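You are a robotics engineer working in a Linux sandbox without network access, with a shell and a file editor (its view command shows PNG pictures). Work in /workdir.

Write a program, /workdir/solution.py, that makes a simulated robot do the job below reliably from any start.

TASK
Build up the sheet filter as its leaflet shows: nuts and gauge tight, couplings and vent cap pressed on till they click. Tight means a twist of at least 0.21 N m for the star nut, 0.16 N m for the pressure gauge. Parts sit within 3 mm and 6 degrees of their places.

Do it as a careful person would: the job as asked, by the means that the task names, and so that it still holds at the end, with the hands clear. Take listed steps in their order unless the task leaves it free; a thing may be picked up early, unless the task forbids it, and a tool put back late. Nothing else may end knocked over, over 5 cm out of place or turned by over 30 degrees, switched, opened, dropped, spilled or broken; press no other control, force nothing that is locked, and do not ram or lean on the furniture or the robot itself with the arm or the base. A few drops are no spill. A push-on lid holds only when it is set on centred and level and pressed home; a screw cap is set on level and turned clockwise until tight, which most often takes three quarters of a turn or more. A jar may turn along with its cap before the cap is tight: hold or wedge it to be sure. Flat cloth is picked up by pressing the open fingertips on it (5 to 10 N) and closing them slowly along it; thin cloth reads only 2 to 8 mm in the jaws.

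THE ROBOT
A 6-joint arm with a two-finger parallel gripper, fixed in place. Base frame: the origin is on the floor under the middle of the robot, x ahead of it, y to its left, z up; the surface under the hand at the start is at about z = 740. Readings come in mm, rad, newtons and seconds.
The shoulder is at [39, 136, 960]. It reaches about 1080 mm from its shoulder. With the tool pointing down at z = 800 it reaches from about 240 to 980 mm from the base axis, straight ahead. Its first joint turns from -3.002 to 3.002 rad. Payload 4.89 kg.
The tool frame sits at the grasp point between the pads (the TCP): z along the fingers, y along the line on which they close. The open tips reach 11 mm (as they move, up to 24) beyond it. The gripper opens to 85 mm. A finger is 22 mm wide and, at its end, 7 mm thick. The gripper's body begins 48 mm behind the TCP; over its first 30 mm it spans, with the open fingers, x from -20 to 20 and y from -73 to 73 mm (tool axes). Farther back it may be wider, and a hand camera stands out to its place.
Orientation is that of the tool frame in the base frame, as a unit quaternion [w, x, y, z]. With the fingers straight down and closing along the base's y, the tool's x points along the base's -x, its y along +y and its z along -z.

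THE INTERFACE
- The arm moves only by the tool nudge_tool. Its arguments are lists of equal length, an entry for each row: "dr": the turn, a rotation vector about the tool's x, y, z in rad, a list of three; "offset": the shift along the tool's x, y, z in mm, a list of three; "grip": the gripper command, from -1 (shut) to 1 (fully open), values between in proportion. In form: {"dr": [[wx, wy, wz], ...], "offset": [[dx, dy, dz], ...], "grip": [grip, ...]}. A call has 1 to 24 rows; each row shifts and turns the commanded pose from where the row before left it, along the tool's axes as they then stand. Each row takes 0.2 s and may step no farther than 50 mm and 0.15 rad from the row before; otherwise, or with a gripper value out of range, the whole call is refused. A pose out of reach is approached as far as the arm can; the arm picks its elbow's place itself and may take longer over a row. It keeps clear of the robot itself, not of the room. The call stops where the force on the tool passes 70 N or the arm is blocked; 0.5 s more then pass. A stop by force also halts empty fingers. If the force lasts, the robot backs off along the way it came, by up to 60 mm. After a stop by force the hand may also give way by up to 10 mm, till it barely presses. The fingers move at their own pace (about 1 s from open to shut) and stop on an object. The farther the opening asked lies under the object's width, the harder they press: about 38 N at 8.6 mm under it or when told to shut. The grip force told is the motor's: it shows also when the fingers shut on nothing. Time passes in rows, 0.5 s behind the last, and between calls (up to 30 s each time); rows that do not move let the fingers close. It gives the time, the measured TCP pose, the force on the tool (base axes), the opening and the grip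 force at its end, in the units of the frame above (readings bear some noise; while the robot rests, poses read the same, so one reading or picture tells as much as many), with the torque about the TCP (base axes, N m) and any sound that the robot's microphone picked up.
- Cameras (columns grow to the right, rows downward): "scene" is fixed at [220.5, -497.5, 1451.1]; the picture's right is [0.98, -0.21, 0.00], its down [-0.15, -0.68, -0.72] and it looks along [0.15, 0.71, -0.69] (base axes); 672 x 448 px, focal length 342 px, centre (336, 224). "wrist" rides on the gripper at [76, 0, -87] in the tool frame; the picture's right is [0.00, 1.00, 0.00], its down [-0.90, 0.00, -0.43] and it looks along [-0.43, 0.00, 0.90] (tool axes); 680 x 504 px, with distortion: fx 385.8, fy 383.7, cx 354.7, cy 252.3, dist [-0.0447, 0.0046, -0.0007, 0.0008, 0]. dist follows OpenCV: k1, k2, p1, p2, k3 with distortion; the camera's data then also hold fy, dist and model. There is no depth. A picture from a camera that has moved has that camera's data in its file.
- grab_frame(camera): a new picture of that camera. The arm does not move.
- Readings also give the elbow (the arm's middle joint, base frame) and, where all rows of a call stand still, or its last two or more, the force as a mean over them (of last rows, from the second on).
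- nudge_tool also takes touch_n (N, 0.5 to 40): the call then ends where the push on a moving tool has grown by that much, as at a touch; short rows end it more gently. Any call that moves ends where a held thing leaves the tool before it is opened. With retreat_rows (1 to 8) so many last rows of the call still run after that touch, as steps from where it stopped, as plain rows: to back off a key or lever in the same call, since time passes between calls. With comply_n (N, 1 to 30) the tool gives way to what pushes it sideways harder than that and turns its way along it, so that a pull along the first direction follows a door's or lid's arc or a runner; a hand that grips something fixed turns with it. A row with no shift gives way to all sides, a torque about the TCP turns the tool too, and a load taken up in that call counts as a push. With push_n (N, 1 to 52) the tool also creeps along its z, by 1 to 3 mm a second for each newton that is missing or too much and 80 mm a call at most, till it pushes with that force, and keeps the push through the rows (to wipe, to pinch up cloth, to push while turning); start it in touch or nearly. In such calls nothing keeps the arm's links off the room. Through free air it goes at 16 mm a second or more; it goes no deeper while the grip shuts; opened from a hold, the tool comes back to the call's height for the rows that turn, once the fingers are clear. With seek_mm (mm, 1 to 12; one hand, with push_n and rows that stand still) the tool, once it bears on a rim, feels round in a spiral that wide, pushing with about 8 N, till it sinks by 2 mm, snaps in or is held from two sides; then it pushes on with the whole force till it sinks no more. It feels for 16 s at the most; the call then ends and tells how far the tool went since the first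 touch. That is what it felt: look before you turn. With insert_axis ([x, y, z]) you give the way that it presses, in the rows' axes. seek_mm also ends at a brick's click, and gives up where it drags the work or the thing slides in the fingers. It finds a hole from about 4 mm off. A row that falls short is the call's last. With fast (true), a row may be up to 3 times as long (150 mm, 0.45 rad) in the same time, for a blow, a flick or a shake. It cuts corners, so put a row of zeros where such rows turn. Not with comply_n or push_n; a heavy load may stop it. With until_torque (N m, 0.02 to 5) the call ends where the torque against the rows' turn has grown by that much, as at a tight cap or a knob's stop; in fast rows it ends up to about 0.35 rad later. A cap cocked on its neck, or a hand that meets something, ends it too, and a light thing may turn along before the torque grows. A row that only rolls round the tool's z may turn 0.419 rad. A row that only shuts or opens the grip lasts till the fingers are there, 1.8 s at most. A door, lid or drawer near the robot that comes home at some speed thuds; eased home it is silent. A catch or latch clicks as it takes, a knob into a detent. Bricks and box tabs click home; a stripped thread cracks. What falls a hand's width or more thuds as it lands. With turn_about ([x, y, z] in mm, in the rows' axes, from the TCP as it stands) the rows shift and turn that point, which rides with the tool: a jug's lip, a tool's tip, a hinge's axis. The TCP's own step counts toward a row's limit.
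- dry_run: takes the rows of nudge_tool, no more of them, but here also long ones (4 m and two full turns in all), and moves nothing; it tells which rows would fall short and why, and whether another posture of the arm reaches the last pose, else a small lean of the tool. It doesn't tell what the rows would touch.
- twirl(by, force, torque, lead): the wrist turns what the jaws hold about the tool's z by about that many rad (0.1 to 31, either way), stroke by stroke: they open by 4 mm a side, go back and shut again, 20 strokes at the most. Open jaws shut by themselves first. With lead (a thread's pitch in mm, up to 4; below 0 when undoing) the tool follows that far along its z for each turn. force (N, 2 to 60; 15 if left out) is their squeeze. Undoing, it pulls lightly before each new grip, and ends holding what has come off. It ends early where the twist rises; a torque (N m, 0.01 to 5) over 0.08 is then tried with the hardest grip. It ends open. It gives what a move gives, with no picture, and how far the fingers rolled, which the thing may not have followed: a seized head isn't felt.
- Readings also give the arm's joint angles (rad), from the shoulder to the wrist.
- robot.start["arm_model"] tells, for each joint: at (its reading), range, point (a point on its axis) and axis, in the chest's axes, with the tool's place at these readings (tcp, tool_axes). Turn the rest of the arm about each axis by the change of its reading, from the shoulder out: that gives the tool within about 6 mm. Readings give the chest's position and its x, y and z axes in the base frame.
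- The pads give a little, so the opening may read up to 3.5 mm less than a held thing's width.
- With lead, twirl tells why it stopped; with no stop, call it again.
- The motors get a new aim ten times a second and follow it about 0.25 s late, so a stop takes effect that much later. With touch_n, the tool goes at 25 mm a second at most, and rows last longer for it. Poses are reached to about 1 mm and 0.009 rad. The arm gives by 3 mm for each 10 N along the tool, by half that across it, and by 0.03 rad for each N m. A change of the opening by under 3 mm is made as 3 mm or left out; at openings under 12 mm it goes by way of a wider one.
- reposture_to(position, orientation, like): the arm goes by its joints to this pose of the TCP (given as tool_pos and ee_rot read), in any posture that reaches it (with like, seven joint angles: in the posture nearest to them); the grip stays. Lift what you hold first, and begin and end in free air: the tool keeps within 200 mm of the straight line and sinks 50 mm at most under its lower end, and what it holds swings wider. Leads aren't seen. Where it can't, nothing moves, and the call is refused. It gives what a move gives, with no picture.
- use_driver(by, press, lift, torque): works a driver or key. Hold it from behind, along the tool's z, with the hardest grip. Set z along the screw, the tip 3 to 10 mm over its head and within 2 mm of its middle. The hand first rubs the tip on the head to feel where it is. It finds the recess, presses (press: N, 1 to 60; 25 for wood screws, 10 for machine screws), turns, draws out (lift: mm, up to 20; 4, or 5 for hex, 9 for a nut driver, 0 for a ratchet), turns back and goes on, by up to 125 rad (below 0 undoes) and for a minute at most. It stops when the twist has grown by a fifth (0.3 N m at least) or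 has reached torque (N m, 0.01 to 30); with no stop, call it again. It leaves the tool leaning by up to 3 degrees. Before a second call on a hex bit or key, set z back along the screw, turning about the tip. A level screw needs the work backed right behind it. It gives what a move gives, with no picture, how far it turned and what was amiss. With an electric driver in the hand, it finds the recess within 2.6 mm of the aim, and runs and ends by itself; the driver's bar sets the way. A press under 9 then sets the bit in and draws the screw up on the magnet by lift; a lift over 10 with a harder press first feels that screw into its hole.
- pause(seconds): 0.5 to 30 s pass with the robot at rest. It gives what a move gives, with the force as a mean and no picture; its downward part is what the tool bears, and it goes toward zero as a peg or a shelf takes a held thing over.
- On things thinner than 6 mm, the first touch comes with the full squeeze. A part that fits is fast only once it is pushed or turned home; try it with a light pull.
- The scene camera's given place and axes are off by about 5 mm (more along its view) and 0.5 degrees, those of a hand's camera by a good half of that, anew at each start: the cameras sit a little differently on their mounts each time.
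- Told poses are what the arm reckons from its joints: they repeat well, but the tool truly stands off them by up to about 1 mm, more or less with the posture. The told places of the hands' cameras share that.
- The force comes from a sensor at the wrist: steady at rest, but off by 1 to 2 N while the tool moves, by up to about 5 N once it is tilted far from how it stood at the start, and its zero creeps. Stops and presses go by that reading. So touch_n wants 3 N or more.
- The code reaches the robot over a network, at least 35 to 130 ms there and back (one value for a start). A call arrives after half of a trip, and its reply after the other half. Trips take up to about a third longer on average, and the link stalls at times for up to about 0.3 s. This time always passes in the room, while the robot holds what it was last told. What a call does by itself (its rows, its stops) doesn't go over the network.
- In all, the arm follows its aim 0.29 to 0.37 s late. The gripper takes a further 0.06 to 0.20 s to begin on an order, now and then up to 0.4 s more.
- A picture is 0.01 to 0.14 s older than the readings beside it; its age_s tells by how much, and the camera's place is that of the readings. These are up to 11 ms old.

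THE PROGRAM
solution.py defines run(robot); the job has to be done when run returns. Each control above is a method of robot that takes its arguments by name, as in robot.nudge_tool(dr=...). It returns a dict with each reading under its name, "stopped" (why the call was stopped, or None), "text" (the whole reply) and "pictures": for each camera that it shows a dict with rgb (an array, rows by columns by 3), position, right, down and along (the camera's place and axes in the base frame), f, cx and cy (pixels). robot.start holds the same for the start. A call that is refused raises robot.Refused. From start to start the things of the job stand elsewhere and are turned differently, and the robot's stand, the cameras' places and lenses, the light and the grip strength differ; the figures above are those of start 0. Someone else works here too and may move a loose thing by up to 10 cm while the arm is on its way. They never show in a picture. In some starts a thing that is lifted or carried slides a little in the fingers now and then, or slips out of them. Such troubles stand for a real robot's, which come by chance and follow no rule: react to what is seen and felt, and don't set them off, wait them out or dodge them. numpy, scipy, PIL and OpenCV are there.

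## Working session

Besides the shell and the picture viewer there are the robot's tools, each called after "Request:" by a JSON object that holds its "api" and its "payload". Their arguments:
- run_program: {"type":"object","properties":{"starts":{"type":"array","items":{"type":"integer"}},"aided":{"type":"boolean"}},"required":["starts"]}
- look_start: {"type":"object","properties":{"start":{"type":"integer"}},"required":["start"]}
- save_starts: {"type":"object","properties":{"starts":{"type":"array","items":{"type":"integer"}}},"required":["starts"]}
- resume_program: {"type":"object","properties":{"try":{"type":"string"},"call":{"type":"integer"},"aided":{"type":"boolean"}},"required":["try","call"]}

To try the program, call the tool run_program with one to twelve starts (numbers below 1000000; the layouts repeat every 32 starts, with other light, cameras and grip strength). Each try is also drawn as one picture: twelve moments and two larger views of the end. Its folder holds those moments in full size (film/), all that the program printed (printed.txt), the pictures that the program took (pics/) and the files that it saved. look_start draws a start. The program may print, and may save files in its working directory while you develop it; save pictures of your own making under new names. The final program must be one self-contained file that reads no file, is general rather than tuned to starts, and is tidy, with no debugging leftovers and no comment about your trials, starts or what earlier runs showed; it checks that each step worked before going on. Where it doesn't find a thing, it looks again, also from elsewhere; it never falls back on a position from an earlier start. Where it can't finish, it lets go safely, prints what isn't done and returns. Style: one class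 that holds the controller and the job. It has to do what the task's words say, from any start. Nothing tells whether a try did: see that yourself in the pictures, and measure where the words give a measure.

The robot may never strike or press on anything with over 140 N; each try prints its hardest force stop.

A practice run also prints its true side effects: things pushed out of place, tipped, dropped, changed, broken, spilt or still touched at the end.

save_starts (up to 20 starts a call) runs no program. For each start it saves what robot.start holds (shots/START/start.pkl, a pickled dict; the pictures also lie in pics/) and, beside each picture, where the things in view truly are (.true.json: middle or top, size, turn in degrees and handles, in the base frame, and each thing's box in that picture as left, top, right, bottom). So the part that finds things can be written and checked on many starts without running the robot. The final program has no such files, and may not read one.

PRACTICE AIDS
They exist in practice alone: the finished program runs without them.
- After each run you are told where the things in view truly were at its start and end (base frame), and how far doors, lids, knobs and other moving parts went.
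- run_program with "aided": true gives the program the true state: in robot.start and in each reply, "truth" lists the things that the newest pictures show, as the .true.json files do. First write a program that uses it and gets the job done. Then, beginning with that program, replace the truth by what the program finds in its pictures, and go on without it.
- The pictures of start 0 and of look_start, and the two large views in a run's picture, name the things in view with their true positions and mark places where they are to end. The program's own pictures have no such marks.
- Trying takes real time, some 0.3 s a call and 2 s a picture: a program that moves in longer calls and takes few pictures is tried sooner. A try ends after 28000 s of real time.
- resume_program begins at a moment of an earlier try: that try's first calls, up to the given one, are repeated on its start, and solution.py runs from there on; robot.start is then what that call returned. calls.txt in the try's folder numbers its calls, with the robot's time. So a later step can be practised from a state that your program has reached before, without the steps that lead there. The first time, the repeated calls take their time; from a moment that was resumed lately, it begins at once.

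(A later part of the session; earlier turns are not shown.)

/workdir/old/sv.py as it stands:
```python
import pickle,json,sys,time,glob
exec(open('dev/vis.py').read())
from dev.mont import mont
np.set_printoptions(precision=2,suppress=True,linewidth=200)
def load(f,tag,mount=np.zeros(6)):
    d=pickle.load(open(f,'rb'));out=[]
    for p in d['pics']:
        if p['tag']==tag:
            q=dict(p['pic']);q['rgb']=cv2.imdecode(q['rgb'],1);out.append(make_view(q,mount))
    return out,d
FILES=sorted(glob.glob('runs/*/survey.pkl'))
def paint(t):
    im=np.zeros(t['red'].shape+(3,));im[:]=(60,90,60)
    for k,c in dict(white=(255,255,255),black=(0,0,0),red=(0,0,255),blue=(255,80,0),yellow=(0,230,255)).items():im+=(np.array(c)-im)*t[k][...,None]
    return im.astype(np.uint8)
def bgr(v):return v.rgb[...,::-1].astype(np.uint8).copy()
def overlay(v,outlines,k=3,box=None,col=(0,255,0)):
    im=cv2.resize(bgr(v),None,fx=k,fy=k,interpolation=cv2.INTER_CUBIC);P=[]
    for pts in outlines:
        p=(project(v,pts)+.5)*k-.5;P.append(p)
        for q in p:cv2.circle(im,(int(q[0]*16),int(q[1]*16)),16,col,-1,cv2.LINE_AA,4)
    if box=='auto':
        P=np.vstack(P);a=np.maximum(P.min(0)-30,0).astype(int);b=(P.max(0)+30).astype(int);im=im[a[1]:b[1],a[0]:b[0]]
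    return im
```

```bash
cd /workdir && cat src/b_vision.py
```

```text
# ---------------------------------------------------------------- pictures

View = namedtuple("View", "origin axes camera soft tints weight")
Fit = namedtuple("Fit", "place axes hits mount")
CELL, ZONE_CORNER, ZONE_CELLS = 2.0, np.array([-620.0, -420.0, 0.0]), (600, 400)


def tints(rgb):
    """How much each pixel looks red, blue, yellow, white, black and dark, with the table's wood as the reference."""
    log = np.log(cv2.GaussianBlur(rgb, (0, 0), 0.6) + 12)
    colour = np.stack([log[..., 0] - log[..., 1], log[..., 1] - log[..., 2], log[..., 1]], -1)
    wood = colour[(np.abs(colour[..., :2] - 0.2).max(-1) < 0.12) & (colour[..., 2] > 4.2)]
    wood = np.median(wood, 0) if len(wood) > 5000 else np.float32([0.2, 0.2, 4.9])
    warm, gold, light = np.moveaxis(colour - wood, -1, 0)
    blue = ramp(-warm - gold, 0.55, 0.75)
    grey = ramp(-warm - gold, 0.12, 0.25) * (1 - blue)
    return {"red": ramp(warm - np.maximum(gold, 0), 0.17, 0.35), "blue": blue,
            "yellow": ramp(gold - 0.5 * np.maximum(warm, 0), 0.12, 0.3), "white": grey * ramp(light, -0.2, 0.1),
            "black": np.maximum(grey * ramp(-light, -0.1, 0.2), ramp(-light, 0.8, 1.2)), "dark": -log.max(-1)}


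def make_view(picture, mount):
    """A wrist picture without its distortion; weight is zero on the open fingers and toward the horizon."""
    size = picture["rgb"].shape[1::-1]
    camera = np.array([[picture["f"], 0, picture["cx"]], [0, picture.get("fy", picture["f"]), picture["cy"]], [0, 0, 1]])
    maps = cv2.initUndistortRectifyMap(camera, np.array(picture.get("dist", np.zeros(5)), float), None, camera, size,
                                       cv2.CV_32FC1)
    rgb = cv2.remap(picture["rgb"], *maps, cv2.INTER_CUBIC, borderMode=cv2.BORDER_REPLICATE).astype(np.float32)
    axes = np.column_stack([picture["right"], picture["down"], picture["along"]])
    rays = np.dstack([*np.meshgrid(*map(np.arange, size)), np.ones(size[::-1])]) @ np.linalg.inv(camera).T
    weight = ramp(-(rays @ axes[2]) / length(rays), 0.35, 0.6) * ((rays[..., 1] < 0.12) | (np.abs(rays[..., 0]) < 0.28))
    view = View(np.array(picture["position"], float), axes, camera, np.sqrt(rgb + 4), tints(rgb), np.float32(weight))
    return remount(view, mount)


def remount(view, mount):
    return view._replace(origin=view.origin + view.axes @ mount[:3], axes=view.axes @ turn(mount[3:6]))


def project(view, points):
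    local = (points - view.origin) @ view.axes @ view.camera.T
    return np.clip(local[..., :2] / np.maximum(local[..., 2:], 1.0), -5000, 5000)


def unproject(view, pixel, height):
    ray = view.axes @ np.linalg.solve(view.camera, [*pixel, 1])
    return view.origin + ray * (height - view.origin[2]) / min(ray[2], -1e-3)


def lookup(image, pixels, how=cv2.INTER_LINEAR):
    rows = np.float32(pixels).reshape(-1, pixels.shape[-2], 2)
    return cv2.remap(image, rows, None, how).reshape(pixels.shape[:-1] + image.shape[2:])


def best_views(views, place, radius, count=3):
    """The views that show all round the place, the sharpest first."""
    around = place + ring(0, 0, 0, radius, 8)[:, :3]
    merit = np.array([lookup(view.weight, project(view, around)).min() / length(view.origin - place) for view in views])
    return [views[k] for k in np.argsort(-merit)[:count] if merit[k] > 0]


def mosaic(views, tint, frame, height):
    """The mean of a tint over the views, on a level plane round the filter, and how much the views weigh there."""
    total = 0
    for view in views:
        plane = np.column_stack([CELL * frame.axes[:, :2], frame.place + frame.axes @ ZONE_CORNER + height * UP - view.origin])
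        total += cv2.warpPerspective(cv2.merge([view.tints[tint] * view.weight, view.weight]),
                                     view.camera @ view.axes.T @ plane, ZONE_CELLS, flags=cv2.WARP_INVERSE_MAP + 1)
    return total[..., 0] / (total[..., 1] + 1e-9), total[..., 1]


def patches(views, tint, radius, frame, top):
    """Places up to a height at which the views agree on a round patch of the tint, the clearest first."""
    heights, contrast = np.arange(4.0, top, 4.0), []
    for height in heights:
        mean, weight = mosaic(views, tint, frame, height)
        seen = np.float32(weight > 0.05)
        inner, outer = (cv2.GaussianBlur(mean * seen, (0, 0), blur) / (cv2.GaussianBlur(seen, (0, 0), blur) + 1e-6)
                        for blur in (0.5 * radius / CELL, 1.4 * radius / CELL))
        contrast.append((inner - outer) * ramp(weight, 0.7, 1.4) - 0.0005 * height)
    best, level = np.max(contrast, 0), np.argmax(contrast, 0)
    rows, columns = np.nonzero((best > 0.2) & (best == cv2.dilate(best, np.ones((int(radius) // 2 * 2 + 3,) * 2))))
    local = ZONE_CORNER + np.column_stack([CELL * columns, CELL * rows, heights[level[rows, columns]]])
    return (frame.place + local @ frame.axes.T)[np.argsort(-best[rows, columns])]


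def find_edges(view, points, tangents, normals, span):
    """Pixels of the first clear edge met along each normal, the normals in the picture, and which were found."""
    at = project(view, points)
    along = project(view, points + tangents) - at
    across = along[:, ::-1] * [1, -1] / (length(along)[:, None] + 1e-9)
    scale = np.sum((project(view, points + normals) - at) * across, 1)
    across *= np.sign(scale)[:, None]
    reach = np.clip(np.abs(scale) * span, 2.0, 30.0)
    steps = np.arange(-reach.max() - 1, reach.max() + 1.01, 0.25)
    line = at[:, None] + steps[None, :, None] * across[:, None]
    profile = sum(lookup(view.soft, line + k * across[:, None, ::-1] * [1, -1], cv2.INTER_CUBIC) for k in (-1, 0, 1)) / 3
    slope = length(np.gradient(cv2.GaussianBlur(profile, (13, 1), 2.0), axis=1)) * 4
    middle = slope[:, 1:-1] * (np.abs(steps[1:-1]) <= reach[:, None])
    peak = (middle >= slope[:, :-2]) & (middle > slope[:, 2:]) & (middle > 0.3)
    peak &= middle >= 0.4 * (middle * peak).max(1, keepdims=True)
    i, k = np.arange(len(at)), peak.argmax(1) + 1
    left, top, right = slope[i, k - 1], slope[i, k], slope[i, k + 1]
    shift = steps[k] + 0.125 * np.clip((left - right) / np.minimum(left - 2 * top + right, -1e-6), -1, 1)
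    inside = np.all((at > 4) & (at < np.array(view.weight.shape[::-1]) - 5), 1)
    return at + shift[:, None] * across, across, peak.any(1) & inside


def solve(residual, x, spread, scale):
    """Robust Gauss-Newton fit of x, which the given spreads hold near zero."""
    for _ in range(4):
        r = residual(x)
        jacobian = np.column_stack([(residual(x + step) - r) * 1e3 for step in np.diag(spread * 1e-3)])
        weight = 1 / (1 + (r / scale) ** 2) ** 2
        normal = jacobian.T @ (jacobian * weight[:, None]) + np.eye(len(x))
        x = x - spread * np.linalg.solve(normal, jacobian.T @ (r * weight) + x / spread)
    return x


def fit_outline(views, outline, place, axes, spread, spans):
    """Lays an outline on the pictures' edges, looking as far as each span in turn. As far as spread lets each, it
    fits the shift (3), the turn (3), the outline's growth and, if spread goes on, the camera's mount (6)."""
    spread = np.array(spread, float) + 1e-6
    x = np.zeros(len(spread))

    def posed(x):
        turned = axes @ turn(x[3:6])
        normals = outline[:, 3:] @ turned.T
        return place + axes @ x[:3] + outline[:, :3] @ turned.T + x[6] * normals, turned[:, 2], normals

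    def mounted(x):
        return [remount(view, x[7:]) for view in views] if len(x) > 7 else views

    def residual(x):
        points = posed(x)[0]
        return np.concatenate([np.sum((project(view, points) - edges) * across, 1) * clear
                               for view, (edges, across, clear) in zip(mounted(x), found)])

    for span in spans:
        points, up, normals = posed(x)
        found = [find_edges(view, points, np.cross(up, normals), normals, span) for view in mounted(x)]
        x = solve(residual, x, spread, max(0.8, 0.6 * span * views[0].camera[0, 0] / length(place - views[0].origin)))
    hits = np.concatenate([clear for _, _, clear in found]) & (np.abs(residual(x)) < 1.0)
    return Fit(place + axes @ x[:3], axes @ turn(x[3:6]), hits.mean(), x[7:])


def edge_field(soft):
    """Per pixel the doubled direction of the colour's change as a complex number, of size 1 on a clear edge."""
    soft = cv2.GaussianBlur(soft, (0, 0), 0.8)
    change = cv2.Sobel(soft, -1, 1, 0, scale=1 / 8) + 1j * cv2.Sobel(soft, -1, 0, 1, scale=1 / 8)
    strength = np.sum(np.abs(change) ** 2, -1)
    return np.sum(change ** 2, -1) / (cv2.dilate(strength, np.ones((3, 3))) + 0.1)


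def edge_marks(view, points, tangents):
    """The pixels of edge points, and the factors that turn the edge field there into agreement."""
    at = project(view, points)
    along = (project(view, points + tangents) - at) @ [1, 1j]
    return at, -(np.conj(along) / (np.abs(along) + 1e-9)) ** 2


def find_base(view):
    """The filter's frame from its red and blue disc, or None."""
    discs = []
    for tint in ("red", "blue"):
        _, _, stats, middles = cv2.connectedComponentsWithStats(np.uint8(view.tints[tint] * view.weight > 0.4))
        discs.append([unproject(view, middle, TABLE + 31) for area, middle in zip(stats[:, 4], middles) if 30 < area < 2500])
    fits = []
    for red, blue in product(*discs):
        if abs(length(blue - red) - 120) < 14:
            axes = turn(UP * bearing(blue - red))
            fits.append(fit_outline([view], BASE_EDGES, (red + blue) / 2 - axes @ [0, -74, 31], axes,
                                    [8, 8, 4, 0, 0, 0.08, 0.3], (12, 7, 4, 2)))
    return max((fit for fit in fits if fit.hits > 0.5), key=lambda fit: fit.hits, default=None)


def find_leaflet(views, frame):
    """The middle of the leaflet's front edge on the table, and its axes."""
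    white, weight = mosaic(views, "white", frame, 0)
    best = None
    for angle in np.radians(np.arange(-6, 6.1, 1)):
        local = turn(UP * angle)
        columns, rows, _ = np.moveaxis((np.dstack([*np.meshgrid(*[np.arange(-115, 116)] * 2), np.zeros((231, 231))]) @ local), -1, 0)
        inner, outer = (np.abs(columns) < 105) & (rows > 0) & (rows < 8), (np.abs(columns) < 113) & (rows > -4) & (rows < 8)
        score = cv2.filter2D(white * (weight > 0.3), -1, np.float32(2.5 * inner - 1.5 * outer) / inner.sum())
        row, column = np.unravel_index(score.argmax(), score.shape)
        if best is None or score.max() > best.score:
            place = frame.place + frame.axes @ (ZONE_CORNER + [CELL * column, CELL * row, 0])
            best = Part("leaflet", place, frame.axes @ local, score.max())
    return best


def find_flats(views, holes):
    """Sheets, plates and the cover, level or leaning, from pairs of their holes."""
    found = []
    fields = {id(view): edge_field(cv2.GaussianBlur(view.soft, (0, 0), 1.5)) for view in views}
    face = FLAT_FACE[:-64]
    for a, b in combinations(holes, 2):
        place, span = (a + b) / 2, length(b - a)
        if abs(span - HOLE_SPACING) > 6 or abs(a[2] - b[2]) > 95:
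            continue
        x = (b - a) / span
        level = np.column_stack([x, heading(bearing(x) + np.pi / 2), np.cross(x, heading(bearing(x) + np.pi / 2))])
        seen = best_views(views, place, 45)
        if len(seen) < 2 or any(length(place - part.place) < 20 and abs(x @ part.axes[:, 0]) > 0.95 for part in found):
            continue

        def agreement(axes):
            total = 0
            for view in seen:
                at, factor = edge_marks(view, place + face[:, :3] @ axes.T, np.cross(UP, face[:, 3:]) @ axes.T)
                field = fields[id(view)]
                total += np.mean(lookup(field.real, at) * factor.real - lookup(field.imag, at) * factor.imag)
            return total / len(seen)

        axes = max((level @ turn([roll, 0, 0]) for roll in np.radians(np.arange(-60, 61, 10))), key=agreement)
        if agreement(axes) < 0.25:
            continue
        fit = fit_outline(seen, FLAT_FACE, place, axes, [3, 3, 4, 0.15, 0.05, 0.03, 0.3], (4, 2.5, 1.5, 1))
        kind = flat_kind(seen, fit)
        if fit.hits > 0.5:
            found.append(settled(Part(kind, fit.place - SHAPES[kind].height * fit.axes[:, 2], fit.axes, fit.hits)))
    return found


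def flat_kind(views, fit):
    """Plates tell by their colour, the cover by its nipple."""
    face = fit.place + oblong(0, 0, 0, 80, 40, 8)[:, :3] @ fit.axes.T
    for tint in ("blue", "red"):
        if np.mean([lookup(view.tints[tint], project(view, face)) for view in views]) > 0.3:
            return tint + " plate"
    nipple = fit.place + np.vstack([ring(0, 0, z, 3, 8) for z in (2, 6, 10)])[:, :3] @ fit.axes.T
    contrast = [length(lookup(view.soft, project(view, nipple)) - np.median(lookup(view.soft, project(view, face)), 0))
                for view in views]
    return "cover" if np.mean(contrast) > 2.5 else "sheet"


def close_up(view, place):
    """The view turned toward a place and scaled to 0.7 mm a pixel there, with its edge field as the picture."""
    along = (place - view.origin) / length(place - view.origin)
    axes = view.axes @ Rotation.align_vectors([along @ view.axes], [UP])[0].as_matrix()
    focal = length(place - view.origin) / 0.7
    camera = np.array([[focal, 0, 70], [0, focal, 70], [0, 0, 1]])
    soft = cv2.warpPerspective(view.soft, camera @ axes.T @ view.axes @ np.linalg.inv(view.camera), (141, 141),
                               flags=cv2.INTER_CUBIC, borderMode=cv2.BORDER_REPLICATE)
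    return view._replace(axes=axes, camera=camera, soft=edge_field(soft))


def seen_edges(shape, circles, eye):
    """The points and tangents of a turned part's rims and flanks that show from eye, all in the part's frame."""
    rows = [np.hstack([circles[:, :3], np.cross(UP, circles[:, 3:])])]
    radii, tops = np.array(shape.profile).T
    for radius, low, top in zip(radii, [0, *tops], tops):
        for flank in radius * heading(bearing(eye) + np.array([-1, 1]) * np.arccos(min(radius / length(eye[:2]), 1))):
            rows.append([[*flank[:2], z, *UP] for z in np.arange(low + 1, top, 2 / (length(eye[:2]) / length(eye) + 0.01))])
    rows = np.vstack(rows)
    ray = rows[:, None, :3] + np.arange(1.5, 40, 1.5)[:, None] * eye / length(eye)
    solid = np.array([0, *(radii - 0.4), 0])
    solid[-2] -= shape.ripple
    hidden = length(ray[..., :2]) < solid[np.searchsorted([0.2, *(tops - 0.2)], ray[..., 2])]
    return np.hsplit(rows[~hidden.any(1)], 2)


def match_turned(views, kind, place):
    """The pose near a place, out of those in which a turned part can lie, that explains the most edges."""
    shape = SHAPES[kind]
    middle, place = shape.grip * UP, np.array([*place[:2], max(place[2] - 3, TABLE + 10)])
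    circles = np.vstack(rims(shape) + [ring(0, 0, z, radius, 14) for radius, z in shape.bores])
    crops = [close_up(view, place) for view in views]
    windows = [np.lib.stride_tricks.sliding_window_view(crop.soft, (41, 41)) for crop in crops]
    places = place + np.stack(np.meshgrid(*[np.arange(-9.6, 9.7, 0.8)] * 2, np.arange(-11, 11.1)), -1).reshape(-1, 3)
    shifts = [np.clip(np.rint(project(crop, places)).astype(int) - 50, 0, 40) for crop in crops]
    best, most = None, -np.inf
    for tilt in shape.rests:
        yaws = np.arange(0, 360, 10) if tilt % 180 else np.arange(0, 60 if shape.ripple else 1, 10)
        for yaw in yaws:
            axes = Rotation.from_euler("ZYZ", [yaw, tilt, 30], degrees=True).as_matrix()
            total, count = 0, 0
            for crop, window, shift in zip(crops, windows, shifts):
                points, tangents = seen_edges(shape, circles, (crop.origin - place) @ axes + middle)
                at, factor = edge_marks(crop, place + (points - middle) @ axes.T, tangents @ axes.T)
                columns, rows = np.clip(np.rint(at).astype(int) - 20, 0, 100).T
                total += np.tensordot(factor, window[rows, columns], 1).real[shift[:, 1], shift[:, 0]]
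                count += len(at)
            aloft = places[:, 2] + ((hull(shape) - middle) @ axes[2]).min() - TABLE
            merit = (total / count - 0.08 * ramp(aloft, 1.5, 3) - (aloft < -1.5) - 0.2) * np.sqrt(count)
            k = merit.argmax()
            if merit[k] > most:
                best, most = Part(kind, places[k] - axes @ middle, axes, total[k] / count), merit[k]
    return best


def find_turned(views, kind, place):
    """The turned part near a place, if its edges and its colour show there."""
    shape, seen = SHAPES[kind], best_views(views, place, 18)
    if len(seen) < 2:
        return None
    part = match_turned(seen, kind, place)
    body = middle_of(part) + np.array(list(product((-0.22, 0, 0.22), repeat=3))) * shape.width
    colour = max(np.mean(lookup(view.tints[shape.cues[0][0]], project(view, body))) for view in seen)
    part = part._replace(score=part.score + 0.2 * min(colour, 0.6))
    return settled(part) if part.score > 0.38 else None
```

```bash
cd /workdir && cat src/c_arm.py && cat dev/sv.py && cat mk.sh
```

```text
# ---------------------------------------------------------------- the arm and what is in its way

PIVOT = np.array([60.0, 0.0, 960.0])
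UPPER_ARM, FOREARM, SIDE_STEP, WRIST_LINK, HAND = 425.0, 392.0, 134.0, 100.0, 242.0
STRETCH, ROLL_LIMIT, CAMERA = 813.0, 2.97, np.array([76.0, 0.0, -87.0])
Posture = namedtuple("Posture", "azimuth distance height pitch lean roll")


def hand_axes(yaw, tilt=0.0):
    """Tool axes with x toward yaw and the fingers down, then tilted about the closing line to point toward yaw."""
    ahead, tilt = heading(np.asarray(yaw + 0.0 * tilt)), np.asarray(tilt + 0.0 * yaw)[..., None]
    x, z = ahead * np.cos(tilt) + UP * np.sin(tilt), ahead * np.sin(tilt) - UP * np.cos(tilt)
    return np.stack([x, np.cross(z, x), z], -1)


def tip_reach(opening):
    return np.sqrt(57.1 ** 2 - (opening / 2 - 4.9) ** 2) - 32.0


def posture_of(place, axes):
    """The arm's azimuth, the wrist's distance and height from the shoulder, and the hand's pitch, lean and roll."""
    x, z = axes[..., 0], axes[..., 2]
    wrist = place - HAND * z - PIVOT
    azimuth = bearing(wrist) - np.arcsin(np.minimum(SIDE_STEP / length(wrist[..., :2]), 1))
    ahead = heading(azimuth)
    pitch = np.arctan2(np.vecdot(z, ahead), -z[..., 2])
    link = -ahead * np.cos(pitch)[..., None] - UP * np.sin(pitch)[..., None]
    joint = wrist + WRIST_LINK * link
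    return Posture(azimuth, np.vecdot(joint, ahead), joint[..., 2], pitch, np.arcsin(np.vecdot(z, np.cross(UP, ahead))),
                   np.arctan2(np.vecdot(np.cross(link, x), z), np.vecdot(link, x)))


def axes_of(posture):
    ahead = heading(posture.azimuth)
    pitch, lean, roll = (angle[..., None] for angle in posture[3:])
    link = -np.cos(pitch) * ahead - np.sin(pitch) * UP
    z = np.cos(lean) * (np.sin(pitch) * ahead - np.cos(pitch) * UP) + np.sin(lean) * np.cross(UP, ahead)
    x = np.cos(roll) * link + np.sin(roll) * np.cross(z, link)
    return np.stack([x, np.cross(z, x), z], -1)


def within_reach(places, axes):
    posture = posture_of(places, axes)
    return (np.hypot(posture.distance, posture.height) < STRETCH) & (posture.distance > 150) & (abs(posture.roll) < ROLL_LIMIT)


def hand_balls(opening):
    """The gripper and its camera as balls (x, y, z, radius) in the tool's frame."""
    half, tip = opening / 2, tip_reach(opening)
    finger = [(x, half + y, tip - z, 0) for x, y, z in product((-11, 0, 11), (0, 7.5), (0, 12, 24))]
    finger += [(x, y, z, radius) for x in (-8, 8) for y, z, radius in (
        (half + 5, tip - 36, 6), (half + 18, tip - 49, 10), (half + 16, tip - 62, 10), (half / 2 + 38, -62, 11),
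        (half / 8 + 54, -78, 13), (0, -62, 13), (28, -66, 13))]
    body = [(0, 0, z, 40) for z in (-120, -155, -195)] + [(0, 0, -242, 48), (50, 0, -112, 14)]
    boxes = [(79, 8, -96, 18), (-46, 10, -95, 16)]
    return np.array(finger + boxes + [(x, -y, z, radius) for x, y, z, radius in finger + boxes] + body)


def robot_balls(places, axes, opening, load=()):
    """The hand, the points of its load and the arm's links as balls, for each of many poses."""
    hand = np.vstack([hand_balls(opening), *([*point, 0] for point in load)])
    posture = posture_of(places, axes)
    ahead = heading(posture.azimuth)
    left, span = np.cross(UP, ahead), np.hypot(posture.distance, posture.height)
    rise = np.arctan2(posture.height, posture.distance) + np.arccos(
        np.clip((UPPER_ARM ** 2 + span ** 2 - FOREARM ** 2) / (2 * UPPER_ARM * span), -1, 1))
    upper = UPPER_ARM * (np.cos(rise)[:, None] * ahead + np.sin(rise)[:, None] * UP)
    elbow, wrist = PIVOT + upper, PIVOT + posture.distance[:, None] * ahead + posture.height[:, None] * UP
    links = [(wrist + side * left, 48) for side in (0, 65, SIDE_STEP)] + [(elbow + side * left, 58) for side in (0, 70, 140)]
    links += [(elbow + (wrist - elbow) * share, 42) for share in np.linspace(0.12, 0.88, 8)]
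    links += [(PIVOT + 138 * left + upper * share, 50) for share in np.linspace(0.5, 0.9, 5)]
    centres = np.concatenate([places[:, None] + hand[:, :3] @ np.swapaxes(axes, 1, 2),
                              np.stack([centre for centre, _ in links], 1)], 1)
    return centres, np.concatenate([hand[:, 3], [radius for _, radius in links]])


def box(frame, x, y, long, wide, top):
    """An upright block on the table: its middle, the direction and half of its length, half its width, its top."""
    middle = frame.place + frame.axes @ [x, y, 0]
    return middle[:2], heading(bearing(frame.axes[:, 0]))[:2], long / 2, wide / 2, TABLE + top


def part_boxes(part):
    """Blocks that cover a part as it lies: a leaning one in slices."""
    shape = SHAPES[part.kind]
    points = hull(shape)
    along = part.axes[:, 2 if shape.profile and abs(part.axes[2, 2]) < 0.9 else 0]
    frame = Part(part.kind, part.place * [1, 1, 0] + TABLE * UP, turn(UP * bearing(along)), 0)
    slices = [points] if shape.profile else [points[abs(points[:, 0] - x) < 17] for x in np.linspace(-48.75, 48.75, 4)]
    if part.kind == "cover":
        slices.append(ring(0, 0, 25, 4, 4)[:, :3])
    boxes = []
    for piece in slices:
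        local = (part.place + piece @ part.axes.T - frame.place) @ frame.axes
        low, high = local.min(0), local.max(0)
        boxes.append(box(frame, *(low + high)[:2] / 2, *(high - low)[:2], high[2]))
    return boxes


def gap_to(points, block):
    """The level distance of points from a block."""
    middle, along, half_long, half_wide, _ = block
    local = (points - middle) @ np.array([along, [-along[1], along[0]]]).T
    return length(np.maximum(abs(local) - [half_long, half_wide], 0))


def lift_needed(centres, radii, boxes, margin):
    """How far each set of balls has to rise to clear the table and the blocks by the margin; below 0 if it does."""
    radii = np.broadcast_to(radii + margin, centres.shape[:-1])
    sunk = radii - centres[..., 2]
    lift = TABLE + sunk
    for block in boxes:
        middle, _, half_long, half_wide, top = block
        near = (top + sunk > 0) & (abs(centres[..., 0] - middle[0]) < half_long + half_wide + radii)
        gap, radius = gap_to(centres[near][:, :2], block), radii[near]
        above = top + sunk[near] - radius + np.sqrt(np.maximum(radius ** 2 - gap ** 2, 0))
        lift[near] = np.maximum(lift[near], np.where(gap <= radius, above, -np.inf))
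    return lift.max(-1)


def grip_depth(shape, place, axes):
    """How deep the part's gripped side lies within the pads, for tool poses in the part's frame."""
    if shape.profile:
        tops = [0] + [top for _, top in shape.profile]
        k = np.searchsorted(tops, shape.grip)
        side = np.linspace(tops[k - 1], tops[k], 12)[:, None] * UP
    else:
        side = np.array(list(product(np.linspace(-60, 60, 31), [0], np.linspace(0, shape.height, 4))))
    local = (side - place[:, None]) @ axes
    return np.minimum(11 - abs(local[..., 0]), tip_reach(shape.width) - local[..., 2]).max(1)
import pickle,json,sys,time,glob,os
for f in sorted(glob.glob('src/[a-z]_*.py')):exec(compile(open(f).read(),f,'exec'))
from dev.mont import mont
np.set_printoptions(precision=2,suppress=True,linewidth=200)
def load(f,tag,mount=np.zeros(6)):
    d=pickle.load(open(f,'rb'));out=[]
    for p in d['pics']:
        if p['tag']==tag:
            q=dict(p['pic']);q['rgb']=cv2.imdecode(q['rgb'],1);out.append(make_view(q,mount))
    return out,d
FILES=sorted(glob.glob('runs/*/survey.pkl'))
def paint(t):
    im=np.zeros(t['red'].shape+(3,));im[:]=(60,90,60)
    for k,c in dict(white=(255,255,255),black=(0,0,0),red=(0,0,255),blue=(255,80,0),yellow=(0,230,255)).items():im+=(np.array(c)-im)*t[k][...,None]
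    return im.astype(np.uint8)
def bgr(v):return np.clip(v.soft[...,::-1]**2-4,0,255).astype(np.uint8).copy()
def overlay(v,outlines,k=3,box=None,col=(0,255,0)):
    im=cv2.resize(bgr(v),None,fx=k,fy=k,interpolation=cv2.INTER_CUBIC);P=[]
    for pts in outlines:
        p=(project(v,pts)+.5)*k-.5;P.append(p)
        for q in p:cv2.circle(im,(int(q[0]*16),int(q[1]*16)),16,col,-1,cv2.LINE_AA,4)
    if box=='auto':
        P=np.vstack(P);a=np.maximum(P.min(0)-30,0).astype(int);b=(P.max(0)+30).astype(int);im=im[a[1]:b[1],a[0]:b[0]]
    return im
NAME={'sheet':'filter sheet','blue plate':'filter plate','red plate':'filter plate','cover':'pressure cover','collar':'thrust collar','nut':'star nut','gauge':'pressure gauge','vent cap':'vent cap','blue coupling':'hose coupling','red coupling':'hose coupling'}
def err(p,truth):
    h=SHAPES[p.kind].height+11*(p.kind=='cover');c=p.place+p.axes[:,2]*h/2
    t=min((t for t in truth if t['name']==NAME[p.kind]),key=lambda t:length(c-t['centre']),default=None)
    return (np.full(3,999.),None) if t is None else (c-t['centre'],t)
cat dev/vis.py dev/core.py dev/lib1.py dev/e1.py > solution.py
```

```bash
cd /workdir && sed -n 1,420p src/d_job.py
```

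```text
# ---------------------------------------------------------------- the job

# x, y, seat: where the part's foot ends in the filter's frame; post: the top of what it goes over; yaw: the
# direction of the tool's x there; finish: how it is made fast.
Step = namedtuple("Step", "kind x y seat post yaw finish")
STACK = [("sheet", 38), ("blue plate", 42), ("sheet", 54), ("red plate", 58), ("sheet", 70), ("blue plate", 74),
         ("sheet", 86), ("cover", 90)]
STEPS = [Step(kind, 0, 0, seat, 128, 0, "lay") for kind, seat in STACK] + [
    Step("collar", 52, 0, 104, 128, 0, "lay"), Step("collar", -52, 0, 104, 128, 0, "lay"),
    Step("nut", 52, 0, 113, 128, 0, "twirl"), Step("nut", -52, 0, 113, 128, 0, "twirl"),
    Step("gauge", 0, -74, 30, 39.5, np.pi / 2, "screw"), Step("vent cap", 0, 0, 104, 115, 0, "press"),
    Step("blue coupling", 60, -74, 30, 44, np.pi / 2, "press"), Step("red coupling", -60, -74, 30, 44, np.pi / 2, "press")]
NUT_TWIST, GAUGE_TWIST, THREAD_PITCH = 0.32, 0.24, 1.25
SURVEY_HEIGHT, TRIES = 1075.0, 14
# pitch: the fingers' angle to the part's axis; square: the part can be mounted from this grasp.
Grasp = namedtuple("Grasp", "place axes opening pitch square")


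class FilterBuilder:
    """Finds the filter and its parts with the wrist camera and puts them together. A step that goes wrong raises
    RuntimeError and is begun again from a new look."""

    def __init__(self, robot):
        self.robot, self.state = robot, robot.start
        self.aim, self.aim_axes = self.pose()
        self.opening = 85.0
        self.mount = np.zeros(6)
        self.base = self.leaflet = self.held = None
        self.loose, self.fitted, self.rails = [], [], []
        self.zone = None
        self.setbacks = 0

    # ------------------------------------------------------------ moving

    def pose(self):
        w, x, y, z = self.state["ee_rot"]
        return np.array(self.state["tool_pos"], float), Rotation.from_quat([x, y, z, w]).as_matrix()

    def follow(self, poses, step=40.0, **options):
        """Leads the tool through the poses, keeping track of its aim; tells whether it got to the last one."""
        rows, (place, axes) = [], (self.aim, self.aim_axes)
        for goal, goal_axes in poses:
            twist = rotvec(axes.T @ goal_axes)
            count = int(max(length(goal - place) / step, length(twist) / 0.145)) + 1
            rows += [(place + (goal - place) * share, axes @ turn(twist * share)) for share in np.arange(1, count + 1) / count]
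            place, axes = goal, goal_axes
        for first in range(0, len(rows), 24):
            turns, shifts, start = [], [], self.aim
            for place, axes in rows[first:first + 24]:
                turns.append(rotvec(self.aim_axes.T @ axes).tolist())
                shifts.append((self.aim_axes.T @ (place - self.aim)).tolist())
                self.aim, self.aim_axes = place, axes
            grip = [float(np.clip(self.opening / 42.5 - 1, -1, 1))] * len(turns)
            self.state = self.robot.nudge_tool(dr=turns, offset=shifts, grip=grip, **options)
            arrived = self.track_aim(start, options)
            self.check_hold()
            if not arrived:
                return False
        return True

    def track_aim(self, start, options):
        """Brings the aim in line with the measured pose after a call; tells whether the call ran to its end."""
        place, axes = self.pose()
        way = self.aim - start
        if self.state["stopped"] and "touch_n" in options and length(way) > 0.01:
            self.aim = start + way * ((place - start) @ way) / (way @ way)
        miss, twist = place - self.aim, rotvec(self.aim_axes.T @ axes)
        if length(miss) > 4 or length(twist) > 0.04 or "push_n" in options:
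            self.aim, self.aim_axes = place, axes
            return False
        if not options and length(self.state["contact_force"]) < 3:
            self.aim = self.aim + miss * (1 if length(miss) > 1.5 else 0.2)
            self.aim_axes = self.aim_axes @ turn(twist * (1 if length(twist) > 0.012 else 0.2))
        return not self.state["stopped"]

    def check_hold(self):
        if self.held and (self.state["gripper_force"] < 3 or "left the tool" in (self.state["stopped"] or "")):
            kind = self.held.kind
            self.let_go(fallen=True)
            raise RuntimeError(f"the {kind} slipped out of the fingers")

    def slide(self, place, axes=None, **options):
        return self.follow([(place, self.aim_axes if axes is None else axes)], **options)

    def set_jaws(self, opening):
        self.opening = opening
        self.slide(self.aim)

    def travel(self, place, axes, opening=None):
        """Goes to a pose round or over what is in the way, setting the jaws once they are clear; a load is kept low."""
        opening = self.opening if opening is None else opening
        margin, stride = (14, 22) if self.held else (28, 30)
        load = self.held.place + hull(SHAPES[self.held.kind]) @ self.held.axes.T if self.held else ()
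        start, end = np.array(posture_of(self.aim, self.aim_axes)), np.array(posture_of(place, axes))
        way, boxes, routes = place - self.aim, self.obstacles(), []
        for bend in (0, 0.2, -0.2, 0.45, -0.45):
            count = int(max(length(way[:2]) * (1 + abs(bend)) / stride, np.abs(end - start)[3:].max() / 0.13)) + 1
            share = np.linspace(0, 1, count + 1)[:, None]
            places = self.aim + way * share + np.cross(UP, way) * bend * np.sin(np.pi * share)
            if self.held:
                places[1:-1, 2] = min(self.aim[2], place[2])
            turns = axes_of(Posture(*(start + (end - start) * share).T))
            for _ in range(3):
                lift = lift_needed(*robot_balls(places, turns, opening, load), boxes, margin)
                places[:, 2] += np.maximum(lift, 0)
            apart = np.abs(np.subtract.outer(*[np.arange(count + 1)] * 2))
            places[:, 2] = np.max(places[:, 2] - 35 * np.maximum(apart - 1, 0), 1)
            posture = posture_of(places, turns)
            beyond = np.maximum(posture.distance - np.sqrt(np.maximum(STRETCH ** 2 - posture.height ** 2, 0)), 0)
            places -= beyond[:, None] * heading(posture.azimuth)
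            effort = np.sum(places[:, 2] - min(self.aim[2], place[2]) + 40 + 20 * beyond + 1e3 * (posture.distance < 150))
            routes.append((effort, list(zip(places, turns))))
        route = min(routes, key=lambda route: route[0])[1]
        if opening != self.opening and route[0][0][2] > self.aim[2] + 1:
            self.follow(route[:1])
        self.opening = opening
        self.follow(route + [(place, axes)], step=1.6 * stride)
        if self.state["stopped"] or length(self.aim - place) > 4 or length(rotvec(self.aim_axes.T @ axes)) > 0.04:
            raise RuntimeError("the arm did not get where it was sent: " + (self.state["stopped"] or "out of reach"))

    # ------------------------------------------------------------ what stands on the table

    def obstacles(self, without=None):
        boxes = list(self.rails)
        if self.base:
            boxes += [box(self.base, *size) for size in (
                (0, -28, 200, 150, 11), (0, 0, 129, 51, 38), (0, -74, 147, 25, 31), (0, -74, 8, 8, 40), (0, -44, 70, 38, 24),
                (52, 0, 8, 8, 128), (-52, 0, 8, 8, 128), (60, -74, 10, 10, 44), (-60, -74, 10, 10, 44))]
        if self.leaflet:
            boxes += [box(self.leaflet, 0, (y + 145) / 2, 422, 145 - y, min(2 * y + 16, 266)) for y in range(-2, 130, 6)]
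            boxes.append(box(self.leaflet, 0, 97, 422, 196, 6))
        for part in self.loose + self.fitted:
            if part is not without:
                boxes += part_boxes(part)
        return boxes

    def fence(self):
        """Blocks for whatever stands to the left and right of the job's own things."""
        return [box(self.base, edge + side * 540, 0, 1000, 2000, 75) for edge, side in zip(self.zone[:, 0], (-1, 1))]

    def goal(self, step):
        return Part(step.kind, self.base.place + self.base.axes @ [step.x, step.y, step.seat], self.base.axes, 1)

    def mounting_axes(self, step):
        options = hand_axes(bearing(self.base.axes[:, 0]) + step.yaw + np.array([0, np.pi]))
        return options[np.abs(posture_of(self.goal(step).place, options).roll).argmin()]

    def forget(self, part):
        self.loose = [other for other in self.loose if other is not part]

    def let_go(self, fallen=False):
        """Notes that the held part is no longer held, and where it should be now."""
        place, axes = self.pose()
        part = self.held._replace(place=place + axes @ self.held.place, axes=axes @ self.held.axes, score=np.inf)
        if fallen:
            part = part._replace(place=np.array([*part.place[:2], TABLE]))
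        self.loose.append(part)
        self.held = None
        return part

    # ------------------------------------------------------------ looking

    def snap(self):
        return make_view(self.robot.grab_frame(camera="wrist")["pictures"]["wrist"], self.mount)

    def overlook(self, target):
        """A view of a place on the table from above everything on it."""
        azimuth, distance = bearing(target - PIVOT), length((target - PIVOT)[:2]) - 15
        near = np.clip(distance, 330, 810)
        self.travel(np.array([*(PIVOT + near * heading(azimuth))[:2], SURVEY_HEIGHT]),
                    hand_axes(azimuth + np.pi, np.arctan2(near - distance, SURVEY_HEIGHT - TABLE)), 85)
        return self.snap()

    def survey(self):
        rows = [(-250, np.linspace(-440, 380, 4)), (-40, np.linspace(380, -440, 5)), (170, np.linspace(-440, 380, 4))]
        return [self.overlook(self.base.place + self.base.axes @ [x, y, 0]) for y, row in rows for x in row]

    def look_at(self, target, distance, prefer):
        """Two views of a place, side by side, with the tool as near to the preferred axes as is free."""
        axes = hand_axes(*np.radians(list(product(range(0, 360, 10), range(-20, 56, 5)))).T)
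        cost = length(rotvec(prefer.T @ axes)) + 6 * (1 + axes[:, 2, 2])
        boxes = self.obstacles()
        offsets = np.array([[15, side * (0.2 * distance + 25), distance] for side in (1, -1)])
        for offset in offsets:
            places = target - axes @ offset
            sight = places[:, None] + np.linspace(CAMERA, offset, 20)[:-2] @ np.swapaxes(axes, 1, 2)
            cost += 100 * ~within_reach(places, axes) + 2 * (lift_needed(sight, 0, boxes, 6) > 0)
            cost += np.maximum(lift_needed(*robot_balls(places, axes, 85), boxes, 12), 0)
        if cost.min() >= 100:
            return []
        views, best = [], axes[cost.argmin()]
        for offset in offsets:
            self.travel(target - best @ offset, best, 85)
            views.append(self.snap())
        return views

    def find_filter(self):
        found = find_base(make_view(self.state["pictures"]["wrist"], self.mount))
        self.slide(np.array([*self.aim[:2], max(self.aim[2], SURVEY_HEIGHT)]))
        azimuth = bearing(self.aim - PIVOT)
        for distance, aside in product((690, 480, 900), (0, 0.4, 0.8, -0.4, -0.8, 1.2, -1.2)):
            found = found or find_base(self.overlook(PIVOT + distance * heading(np.clip(azimuth + aside, -2.4, 2.4))))
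        if not found:
            raise RuntimeError("the filter is nowhere to be seen")
        self.base = Part("base", np.array([*found.place[:2], TABLE]), found.axes, found.hits)

    def calibrate(self, far_views):
        """Measures the filter's place and how the camera sits on its mount together, from views all round."""
        last = self.mounting_axes(STEPS[0])
        middle = self.base.place + self.base.axes @ [0, -30, 0]
        turns = [turn(UP * k * np.pi / 2) @ last for k in range(4)]
        views = []
        for k, axes in enumerate(sorted(turns, key=lambda axes: posture_of(middle, axes).roll)):
            place = middle + axes @ [(-10, 60, -215), (-10, -60, -250), (-10, -60, -215), (-10, 60, -250)][k]
            if within_reach(place, axes):
                self.travel(place, axes)
                views.append(self.snap())
        self.travel(self.base.place + last @ [0, 0, -185], last)
        views.append(self.snap())
        fit = self.base
        for outline, spans, far in ((BASE_EDGES, (12, 8, 5, 3, 2), []), (BASE_MARKS, (2.5, 1.5, 1), far_views)):
            seen = [remount(view, self.mount) for view in views + best_views(far, middle + 50 * UP, 70)]
            fit = fit_outline(seen, outline, fit.place, fit.axes, [6, 6, 0, 0, 0, 0.03, 0.3, 3, 3, 6] + [0.005] * 3, spans)
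            self.mount = self.mount + fit.mount
        if fit.hits < 0.6:
            self.mount = np.zeros(6)
            raise RuntimeError("the filter could not be measured")
        self.base = Part("base", fit.place, fit.axes, fit.hits)

    def detect(self, views, kind, boxes, top):
        """The parts of a kind that the views show outside the given blocks, the clearest first."""
        def clear(places):
            return places[lift_needed(places[:, None], 0, boxes, 0) < 7]

        shape = SHAPES[kind]
        if not shape.profile:
            found = [part for part in find_flats(views, clear(patches(views, "dark", 4.5, self.base, top))) if part.kind == kind]
        else:
            places = np.vstack([clear(patches(views, tint, radius, self.base, top))[:14] for tint, radius in shape.cues])
            found = [find_turned(views, kind, place) for place in places]
        parts = []
        for part in sorted(filter(None, found), key=lambda part: -part.score):
            if len(clear(middle_of(part)[None])) and all(length(middle_of(part) - middle_of(other)) > 14 for other in parts):
                parts.append(part)
        return parts

    def take_stock(self, views, top):
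        """Maps the leaflet and every part that is still to be fitted."""
        self.leaflet, self.loose = find_leaflet(views, self.base), []
        wanted = [step.kind for step in STEPS[len(self.fitted):]]
        for kind in dict.fromkeys(wanted):
            self.loose += self.detect(views, kind, self.obstacles(), top)[:wanted.count(kind)]
        if self.zone is None:
            points = np.vstack([part.place + hull(SHAPES[part.kind]) @ part.axes.T for part in self.loose] + [self.base.place])
            local = (points - self.base.place) @ self.base.axes
            self.zone = np.array([local.min(0), local.max(0)])
            self.rails = [box(part, x, 0, 9, 84, 12) for part in self.loose for x in (-30, 30)
                          if part.kind == "sheet" and part.place[2] > TABLE + 6]

    def inspect(self, part, distance, prefer):
        """Looks for a part round its place on the map, and puts the map right if it is seen."""
        target = middle_of(part)
        views = self.look_at(target, distance, prefer)
        found = self.detect(views, part.kind, self.obstacles(part), 144) if views else []
        if not found:
            return None
        seen = max(found, key=lambda other: other.score - length(middle_of(other) - target) / 2000)._replace(score=part.score)
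        self.forget(part)
        self.loose.append(seen)
        return seen

    def locate(self, kind):
        """A part of the kind as seen from close by. Where it is not, the search widens to the whole table."""
        for whole_table in (False, True):
            if whole_table:
                self.take_stock(self.survey(), 144)
            parts = [part for part in self.loose if part.kind == kind]
            if not parts:
                continue
            part = max(parts, key=lambda part: part.score)
            grasps = self.grasps(part)
            prefer = grasps[0].axes if grasps else self.aim_axes
            for distance, yaw in ((120, 0), (250, 0), (250, 2.1), (250, -2.1)):
                seen = self.inspect(part, distance, turn(UP * yaw) @ prefer)
                if seen and (distance > 120 or length(seen.place - part.place) > 50):
                    part, seen = seen, self.inspect(seen, 120, prefer)
                if seen:
                    return seen
        raise RuntimeError(f"no {kind} is to be seen")

    # ------------------------------------------------------------ choosing how to take a part

    def grasps(self, part, without=None):
        """The ways in which the hand can take a part as it lies, the best first."""
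        shape, boxes = SHAPES[part.kind], self.obstacles(without or part)
        spins = range(0, 360, 30 if shape.ripple else 10) if shape.profile else (0, 180)
        shifts = (0, 4, -4, 8, -8) if shape.profile else (0, 20, -20, 40, -40)
        spin, pitch, shift = np.array(list(product(spins, range(-180, 180, 5), shifts))).T
        axes = part.axes @ hand_axes(np.radians(spin), np.radians(pitch))
        place = middle_of(part) + axes[..., 2] * (shape.bite - tip_reach(shape.width))
        place += shift[:, None] * heading(bearing(axes[..., 1]) + np.pi / 2)
        on_lobes = (spin % 60 > 0) & (shape.ripple > 0)
        usable = (axes[:, 2, 2] < -0.55) & (abs(axes[:, 2, 1]) < (0.27 if shape.profile else 0.87))
        usable &= within_reach(place, axes) & within_reach(place + 35 * UP, axes)
        if part.axes[2, 2] > 0.9 and length((part.place - PIVOT)[:2]) < 850 and shape.profile:
            usable &= (pitch % 20 == 0) & (spin % 30 == 0) | (pitch == 0)
        place, axes, pitch, shift, on_lobes = (values[usable] for values in (place, axes, pitch, shift, on_lobes))
        square = (pitch == 0) & (shift == 0) & ~on_lobes
        found = []
        for gap in (13, 6) if len(place) else ():
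            opening = shape.width + gap
            lift = np.max([lift_needed(*robot_balls(place, axes, width), boxes, 0.8) for width in (opening, shape.width)], 0)
            places = place + np.maximum(lift, 0)[:, None] * UP
            depth = grip_depth(shape, (places - part.place) @ part.axes, part.axes.T @ axes)
            balls = robot_balls(places + 8 * UP, axes, opening)
            crowding = sum(np.clip(lift_needed(*balls, blocks, margin), 0, 10) / 10
                           for blocks, margin in ((boxes, 4), (boxes, 8), (self.fence(), 8)))
            posture = posture_of(places, axes)
            cost = (3 * ~square + crowding + 0.6 * (gap < 10) + 0.5 * on_lobes - 0.2 * np.minimum(depth, 7) + 0.005 * abs(shift)
                    + 2 * (1 + axes[:, 2, 2]) + 6 * abs(axes[:, 2, 1]) * ~square + 0.1 * abs(posture.roll)
                    + ramp(np.hypot(posture.distance, posture.height), 790, STRETCH)
                    + 0.5 * self.setbacks * np.random.default_rng(self.setbacks).random(len(place)))
            found += [(cost[k], Grasp(places[k], axes[k], opening, np.radians(pitch[k]), square[k]))
                      for k in np.flatnonzero((depth > 2.5) & (lift < shape.grip + 6))]
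        return [grasp for _, grasp in sorted(found, key=lambda entry: entry[0])]

    def rests(self, held, grasp, tilt, without=None):
        """Free places on the table for a held part, with its axis at that tilt: (tool place, tool axes), the best first."""
        shape, boxes = SHAPES[held.kind], self.obstacles(without)
        if abs(grasp.pitch - tilt) > np.radians(56):
            return []
        grid = np.array(list(product(*(np.arange(low + 30, high - 30, 35) for low, high in self.zone.T[:2]), [0])))
        spots = self.base.place + grid @ self.base.axes.T
        room = np.min([gap_to(spots[:, :2], block) for block in boxes], 0) - (15 if shape.profile else 65)
        distance = length((spots - PIVOT)[:, :2])
        cost = (length(spots - grasp.place) + 0.5 * length(spots - self.base.place) - 4 * np.minimum(room, 60)
                + 3 * np.maximum(distance - (700 if tilt else 800), 0))
        order = [k for k in np.argsort(cost) if room[k] > 12 and 380 < distance[k] < 890][:40]
        k, yaw = np.array(list(product(order, range(0, 360, 15))), int).reshape(-1, 2).T
        axes = hand_axes(np.radians(yaw), grasp.pitch - tilt)
        foot = ((held.place + hull(shape) @ held.axes.T) @ hand_axes(0.0, grasp.pitch - tilt)[2]).min()
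        places = spots[k] - axes @ middle_of(held) * [1, 1, 0] - foot * UP
        lift = lift_needed(*robot_balls(places, axes, shape.width + 10), boxes, 0.8)
        crowded = lift_needed(*robot_balls(places + 14 * UP, axes, shape.width + 10), boxes, 10) > 0
        cost = cost[k] + 40 * abs(posture_of(places, axes).roll - posture_of(grasp.place, grasp.axes).roll) + 200 * crowded
        usable = (lift < (0.5 if shape.height > 15 else 4)) & within_reach(places, axes) & within_reach(places + 60 * UP, axes)
        return [(places[j], axes[j]) for j in np.argsort(cost) if usable[j]]

    def plan(self, part, moves, without):
        """A grasp, and where to set the part down, such that after so many moves it can be taken square."""
        tried = {}
        for grasp in self.grasps(part, without):
            if grasp.square:
                return grasp, None
            held = in_hand(part, grasp.place, grasp.axes)
            for tilt in {0: (), 1: (0,), 2: (np.pi / 2, -np.pi / 2)}[moves]:
                tried[grasp.pitch] = tried.get(grasp.pitch, 0) + 1
                for place, axes in self.rests(held, grasp, tilt, without)[:30:10] if tried[grasp.pitch] <= 12 else ():
                    if self.plan(Part(part.kind, place + axes @ held.place, axes @ held.axes, 0), moves - 1, without):
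                        return grasp, (place, axes)
        return None

    # ------------------------------------------------------------ handling a part

    def take(self, part, grasp):
        shape, along = SHAPES[part.kind], grasp.axes[:, 2]
        self.travel(grasp.place - 30 * along, grasp.axes, grasp.opening)
        self.slide(grasp.place - 20 * along, step=5)
        if not self.slide(grasp.place, step=5, touch_n=6):
            missing = length(self.aim - grasp.place)
            self.slide(self.aim - (1.5 if missing < 3.5 else 30) * along)
            if missing >= 3.5:
                raise RuntimeError(f"the fingers met something on their way to the {part.kind}")
        self.set_jaws(shape.width - shape.squeeze)
        if self.state["gripper_force"] < 5 or abs(self.state["gripper_width"] - shape.width) > 4.5:
            raise RuntimeError(f"the jaws did not close on the {part.kind}")
        self.held = in_hand(part, *self.pose())
        self.held.place[1] -= middle_of(self.held)[1]
        self.forget(part)

    def release(self, width):
        self.set_jaws(width + 9)
        self.slide(self.aim - 35 * self.aim_axes[:, 2])

    def set_down(self, place, axes):
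        self.travel(place + 15 * UP, axes)
        self.slide(place - 8 * UP, step=3, touch_n=3.5)
        self.slide(self.aim + 0.7 * UP)
        self.release(SHAPES[self.let_go().kind].width)

    def drag(self, part):
        """Draws a part that the jaws cannot take toward free room, with the shut fingertips pressed on it."""
        shape, boxes = SHAPES[part.kind], self.obstacles(part)
        points = part.place + hull(shape) @ part.axes.T
        if shape.profile:
            tops = np.array([[*middle_of(part)[:2], points[:, 2].max()]])
        else:
            tops = part.place + np.array([[x, 0, shape.height] for x in (-48, -25, 25, 48)]) @ part.axes.T
        pulls = []
        for way in heading(np.radians(np.arange(0, 360, 15))):
            for reach in (60, 110):
                swept = points + np.linspace(15, reach, 8)[:, None, None] * way + 9 * UP
                ending = length((part.place + reach * way - PIVOT)[:2])
                pulls.append((max(ending, 850) + 8 * np.clip(lift_needed(swept, 0, boxes, 8), 0, 20).mean(), reach * way))
        pull = min(pulls, key=lambda entry: entry[0])[1]
        k, yaw, tilt = np.array(list(product(range(len(tops)), range(0, 360, 10), range(-30, 56, 5)))).T
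        axes = hand_axes(np.radians(yaw), np.radians(tilt))
        places = tops[k] - tip_reach(0) * axes[..., 2] + 11 * np.sign(tilt)[:, None] * axes[..., 0]
        cost = abs(tilt) - 0.3 * (tops[k] - part.place) @ pull / length(pull)
        for share in (0, 0.5, 1):
            moved = places + share * pull
            cost += 1e3 * ~(within_reach(moved, axes) & within_reach(moved + 25 * UP, axes))
            cost += 20 * np.maximum(lift_needed(*robot_balls(moved, axes, 0), boxes, 3), 0)
        if cost.min() > 300:
            raise RuntimeError(f"the {part.kind} is out of the hand's reach")
        place = places[cost.argmin()]
        self.travel(place + 20 * UP, axes[cost.argmin()], 0)
        self.slide(place - 5 * UP, step=3, touch_n=7)
```

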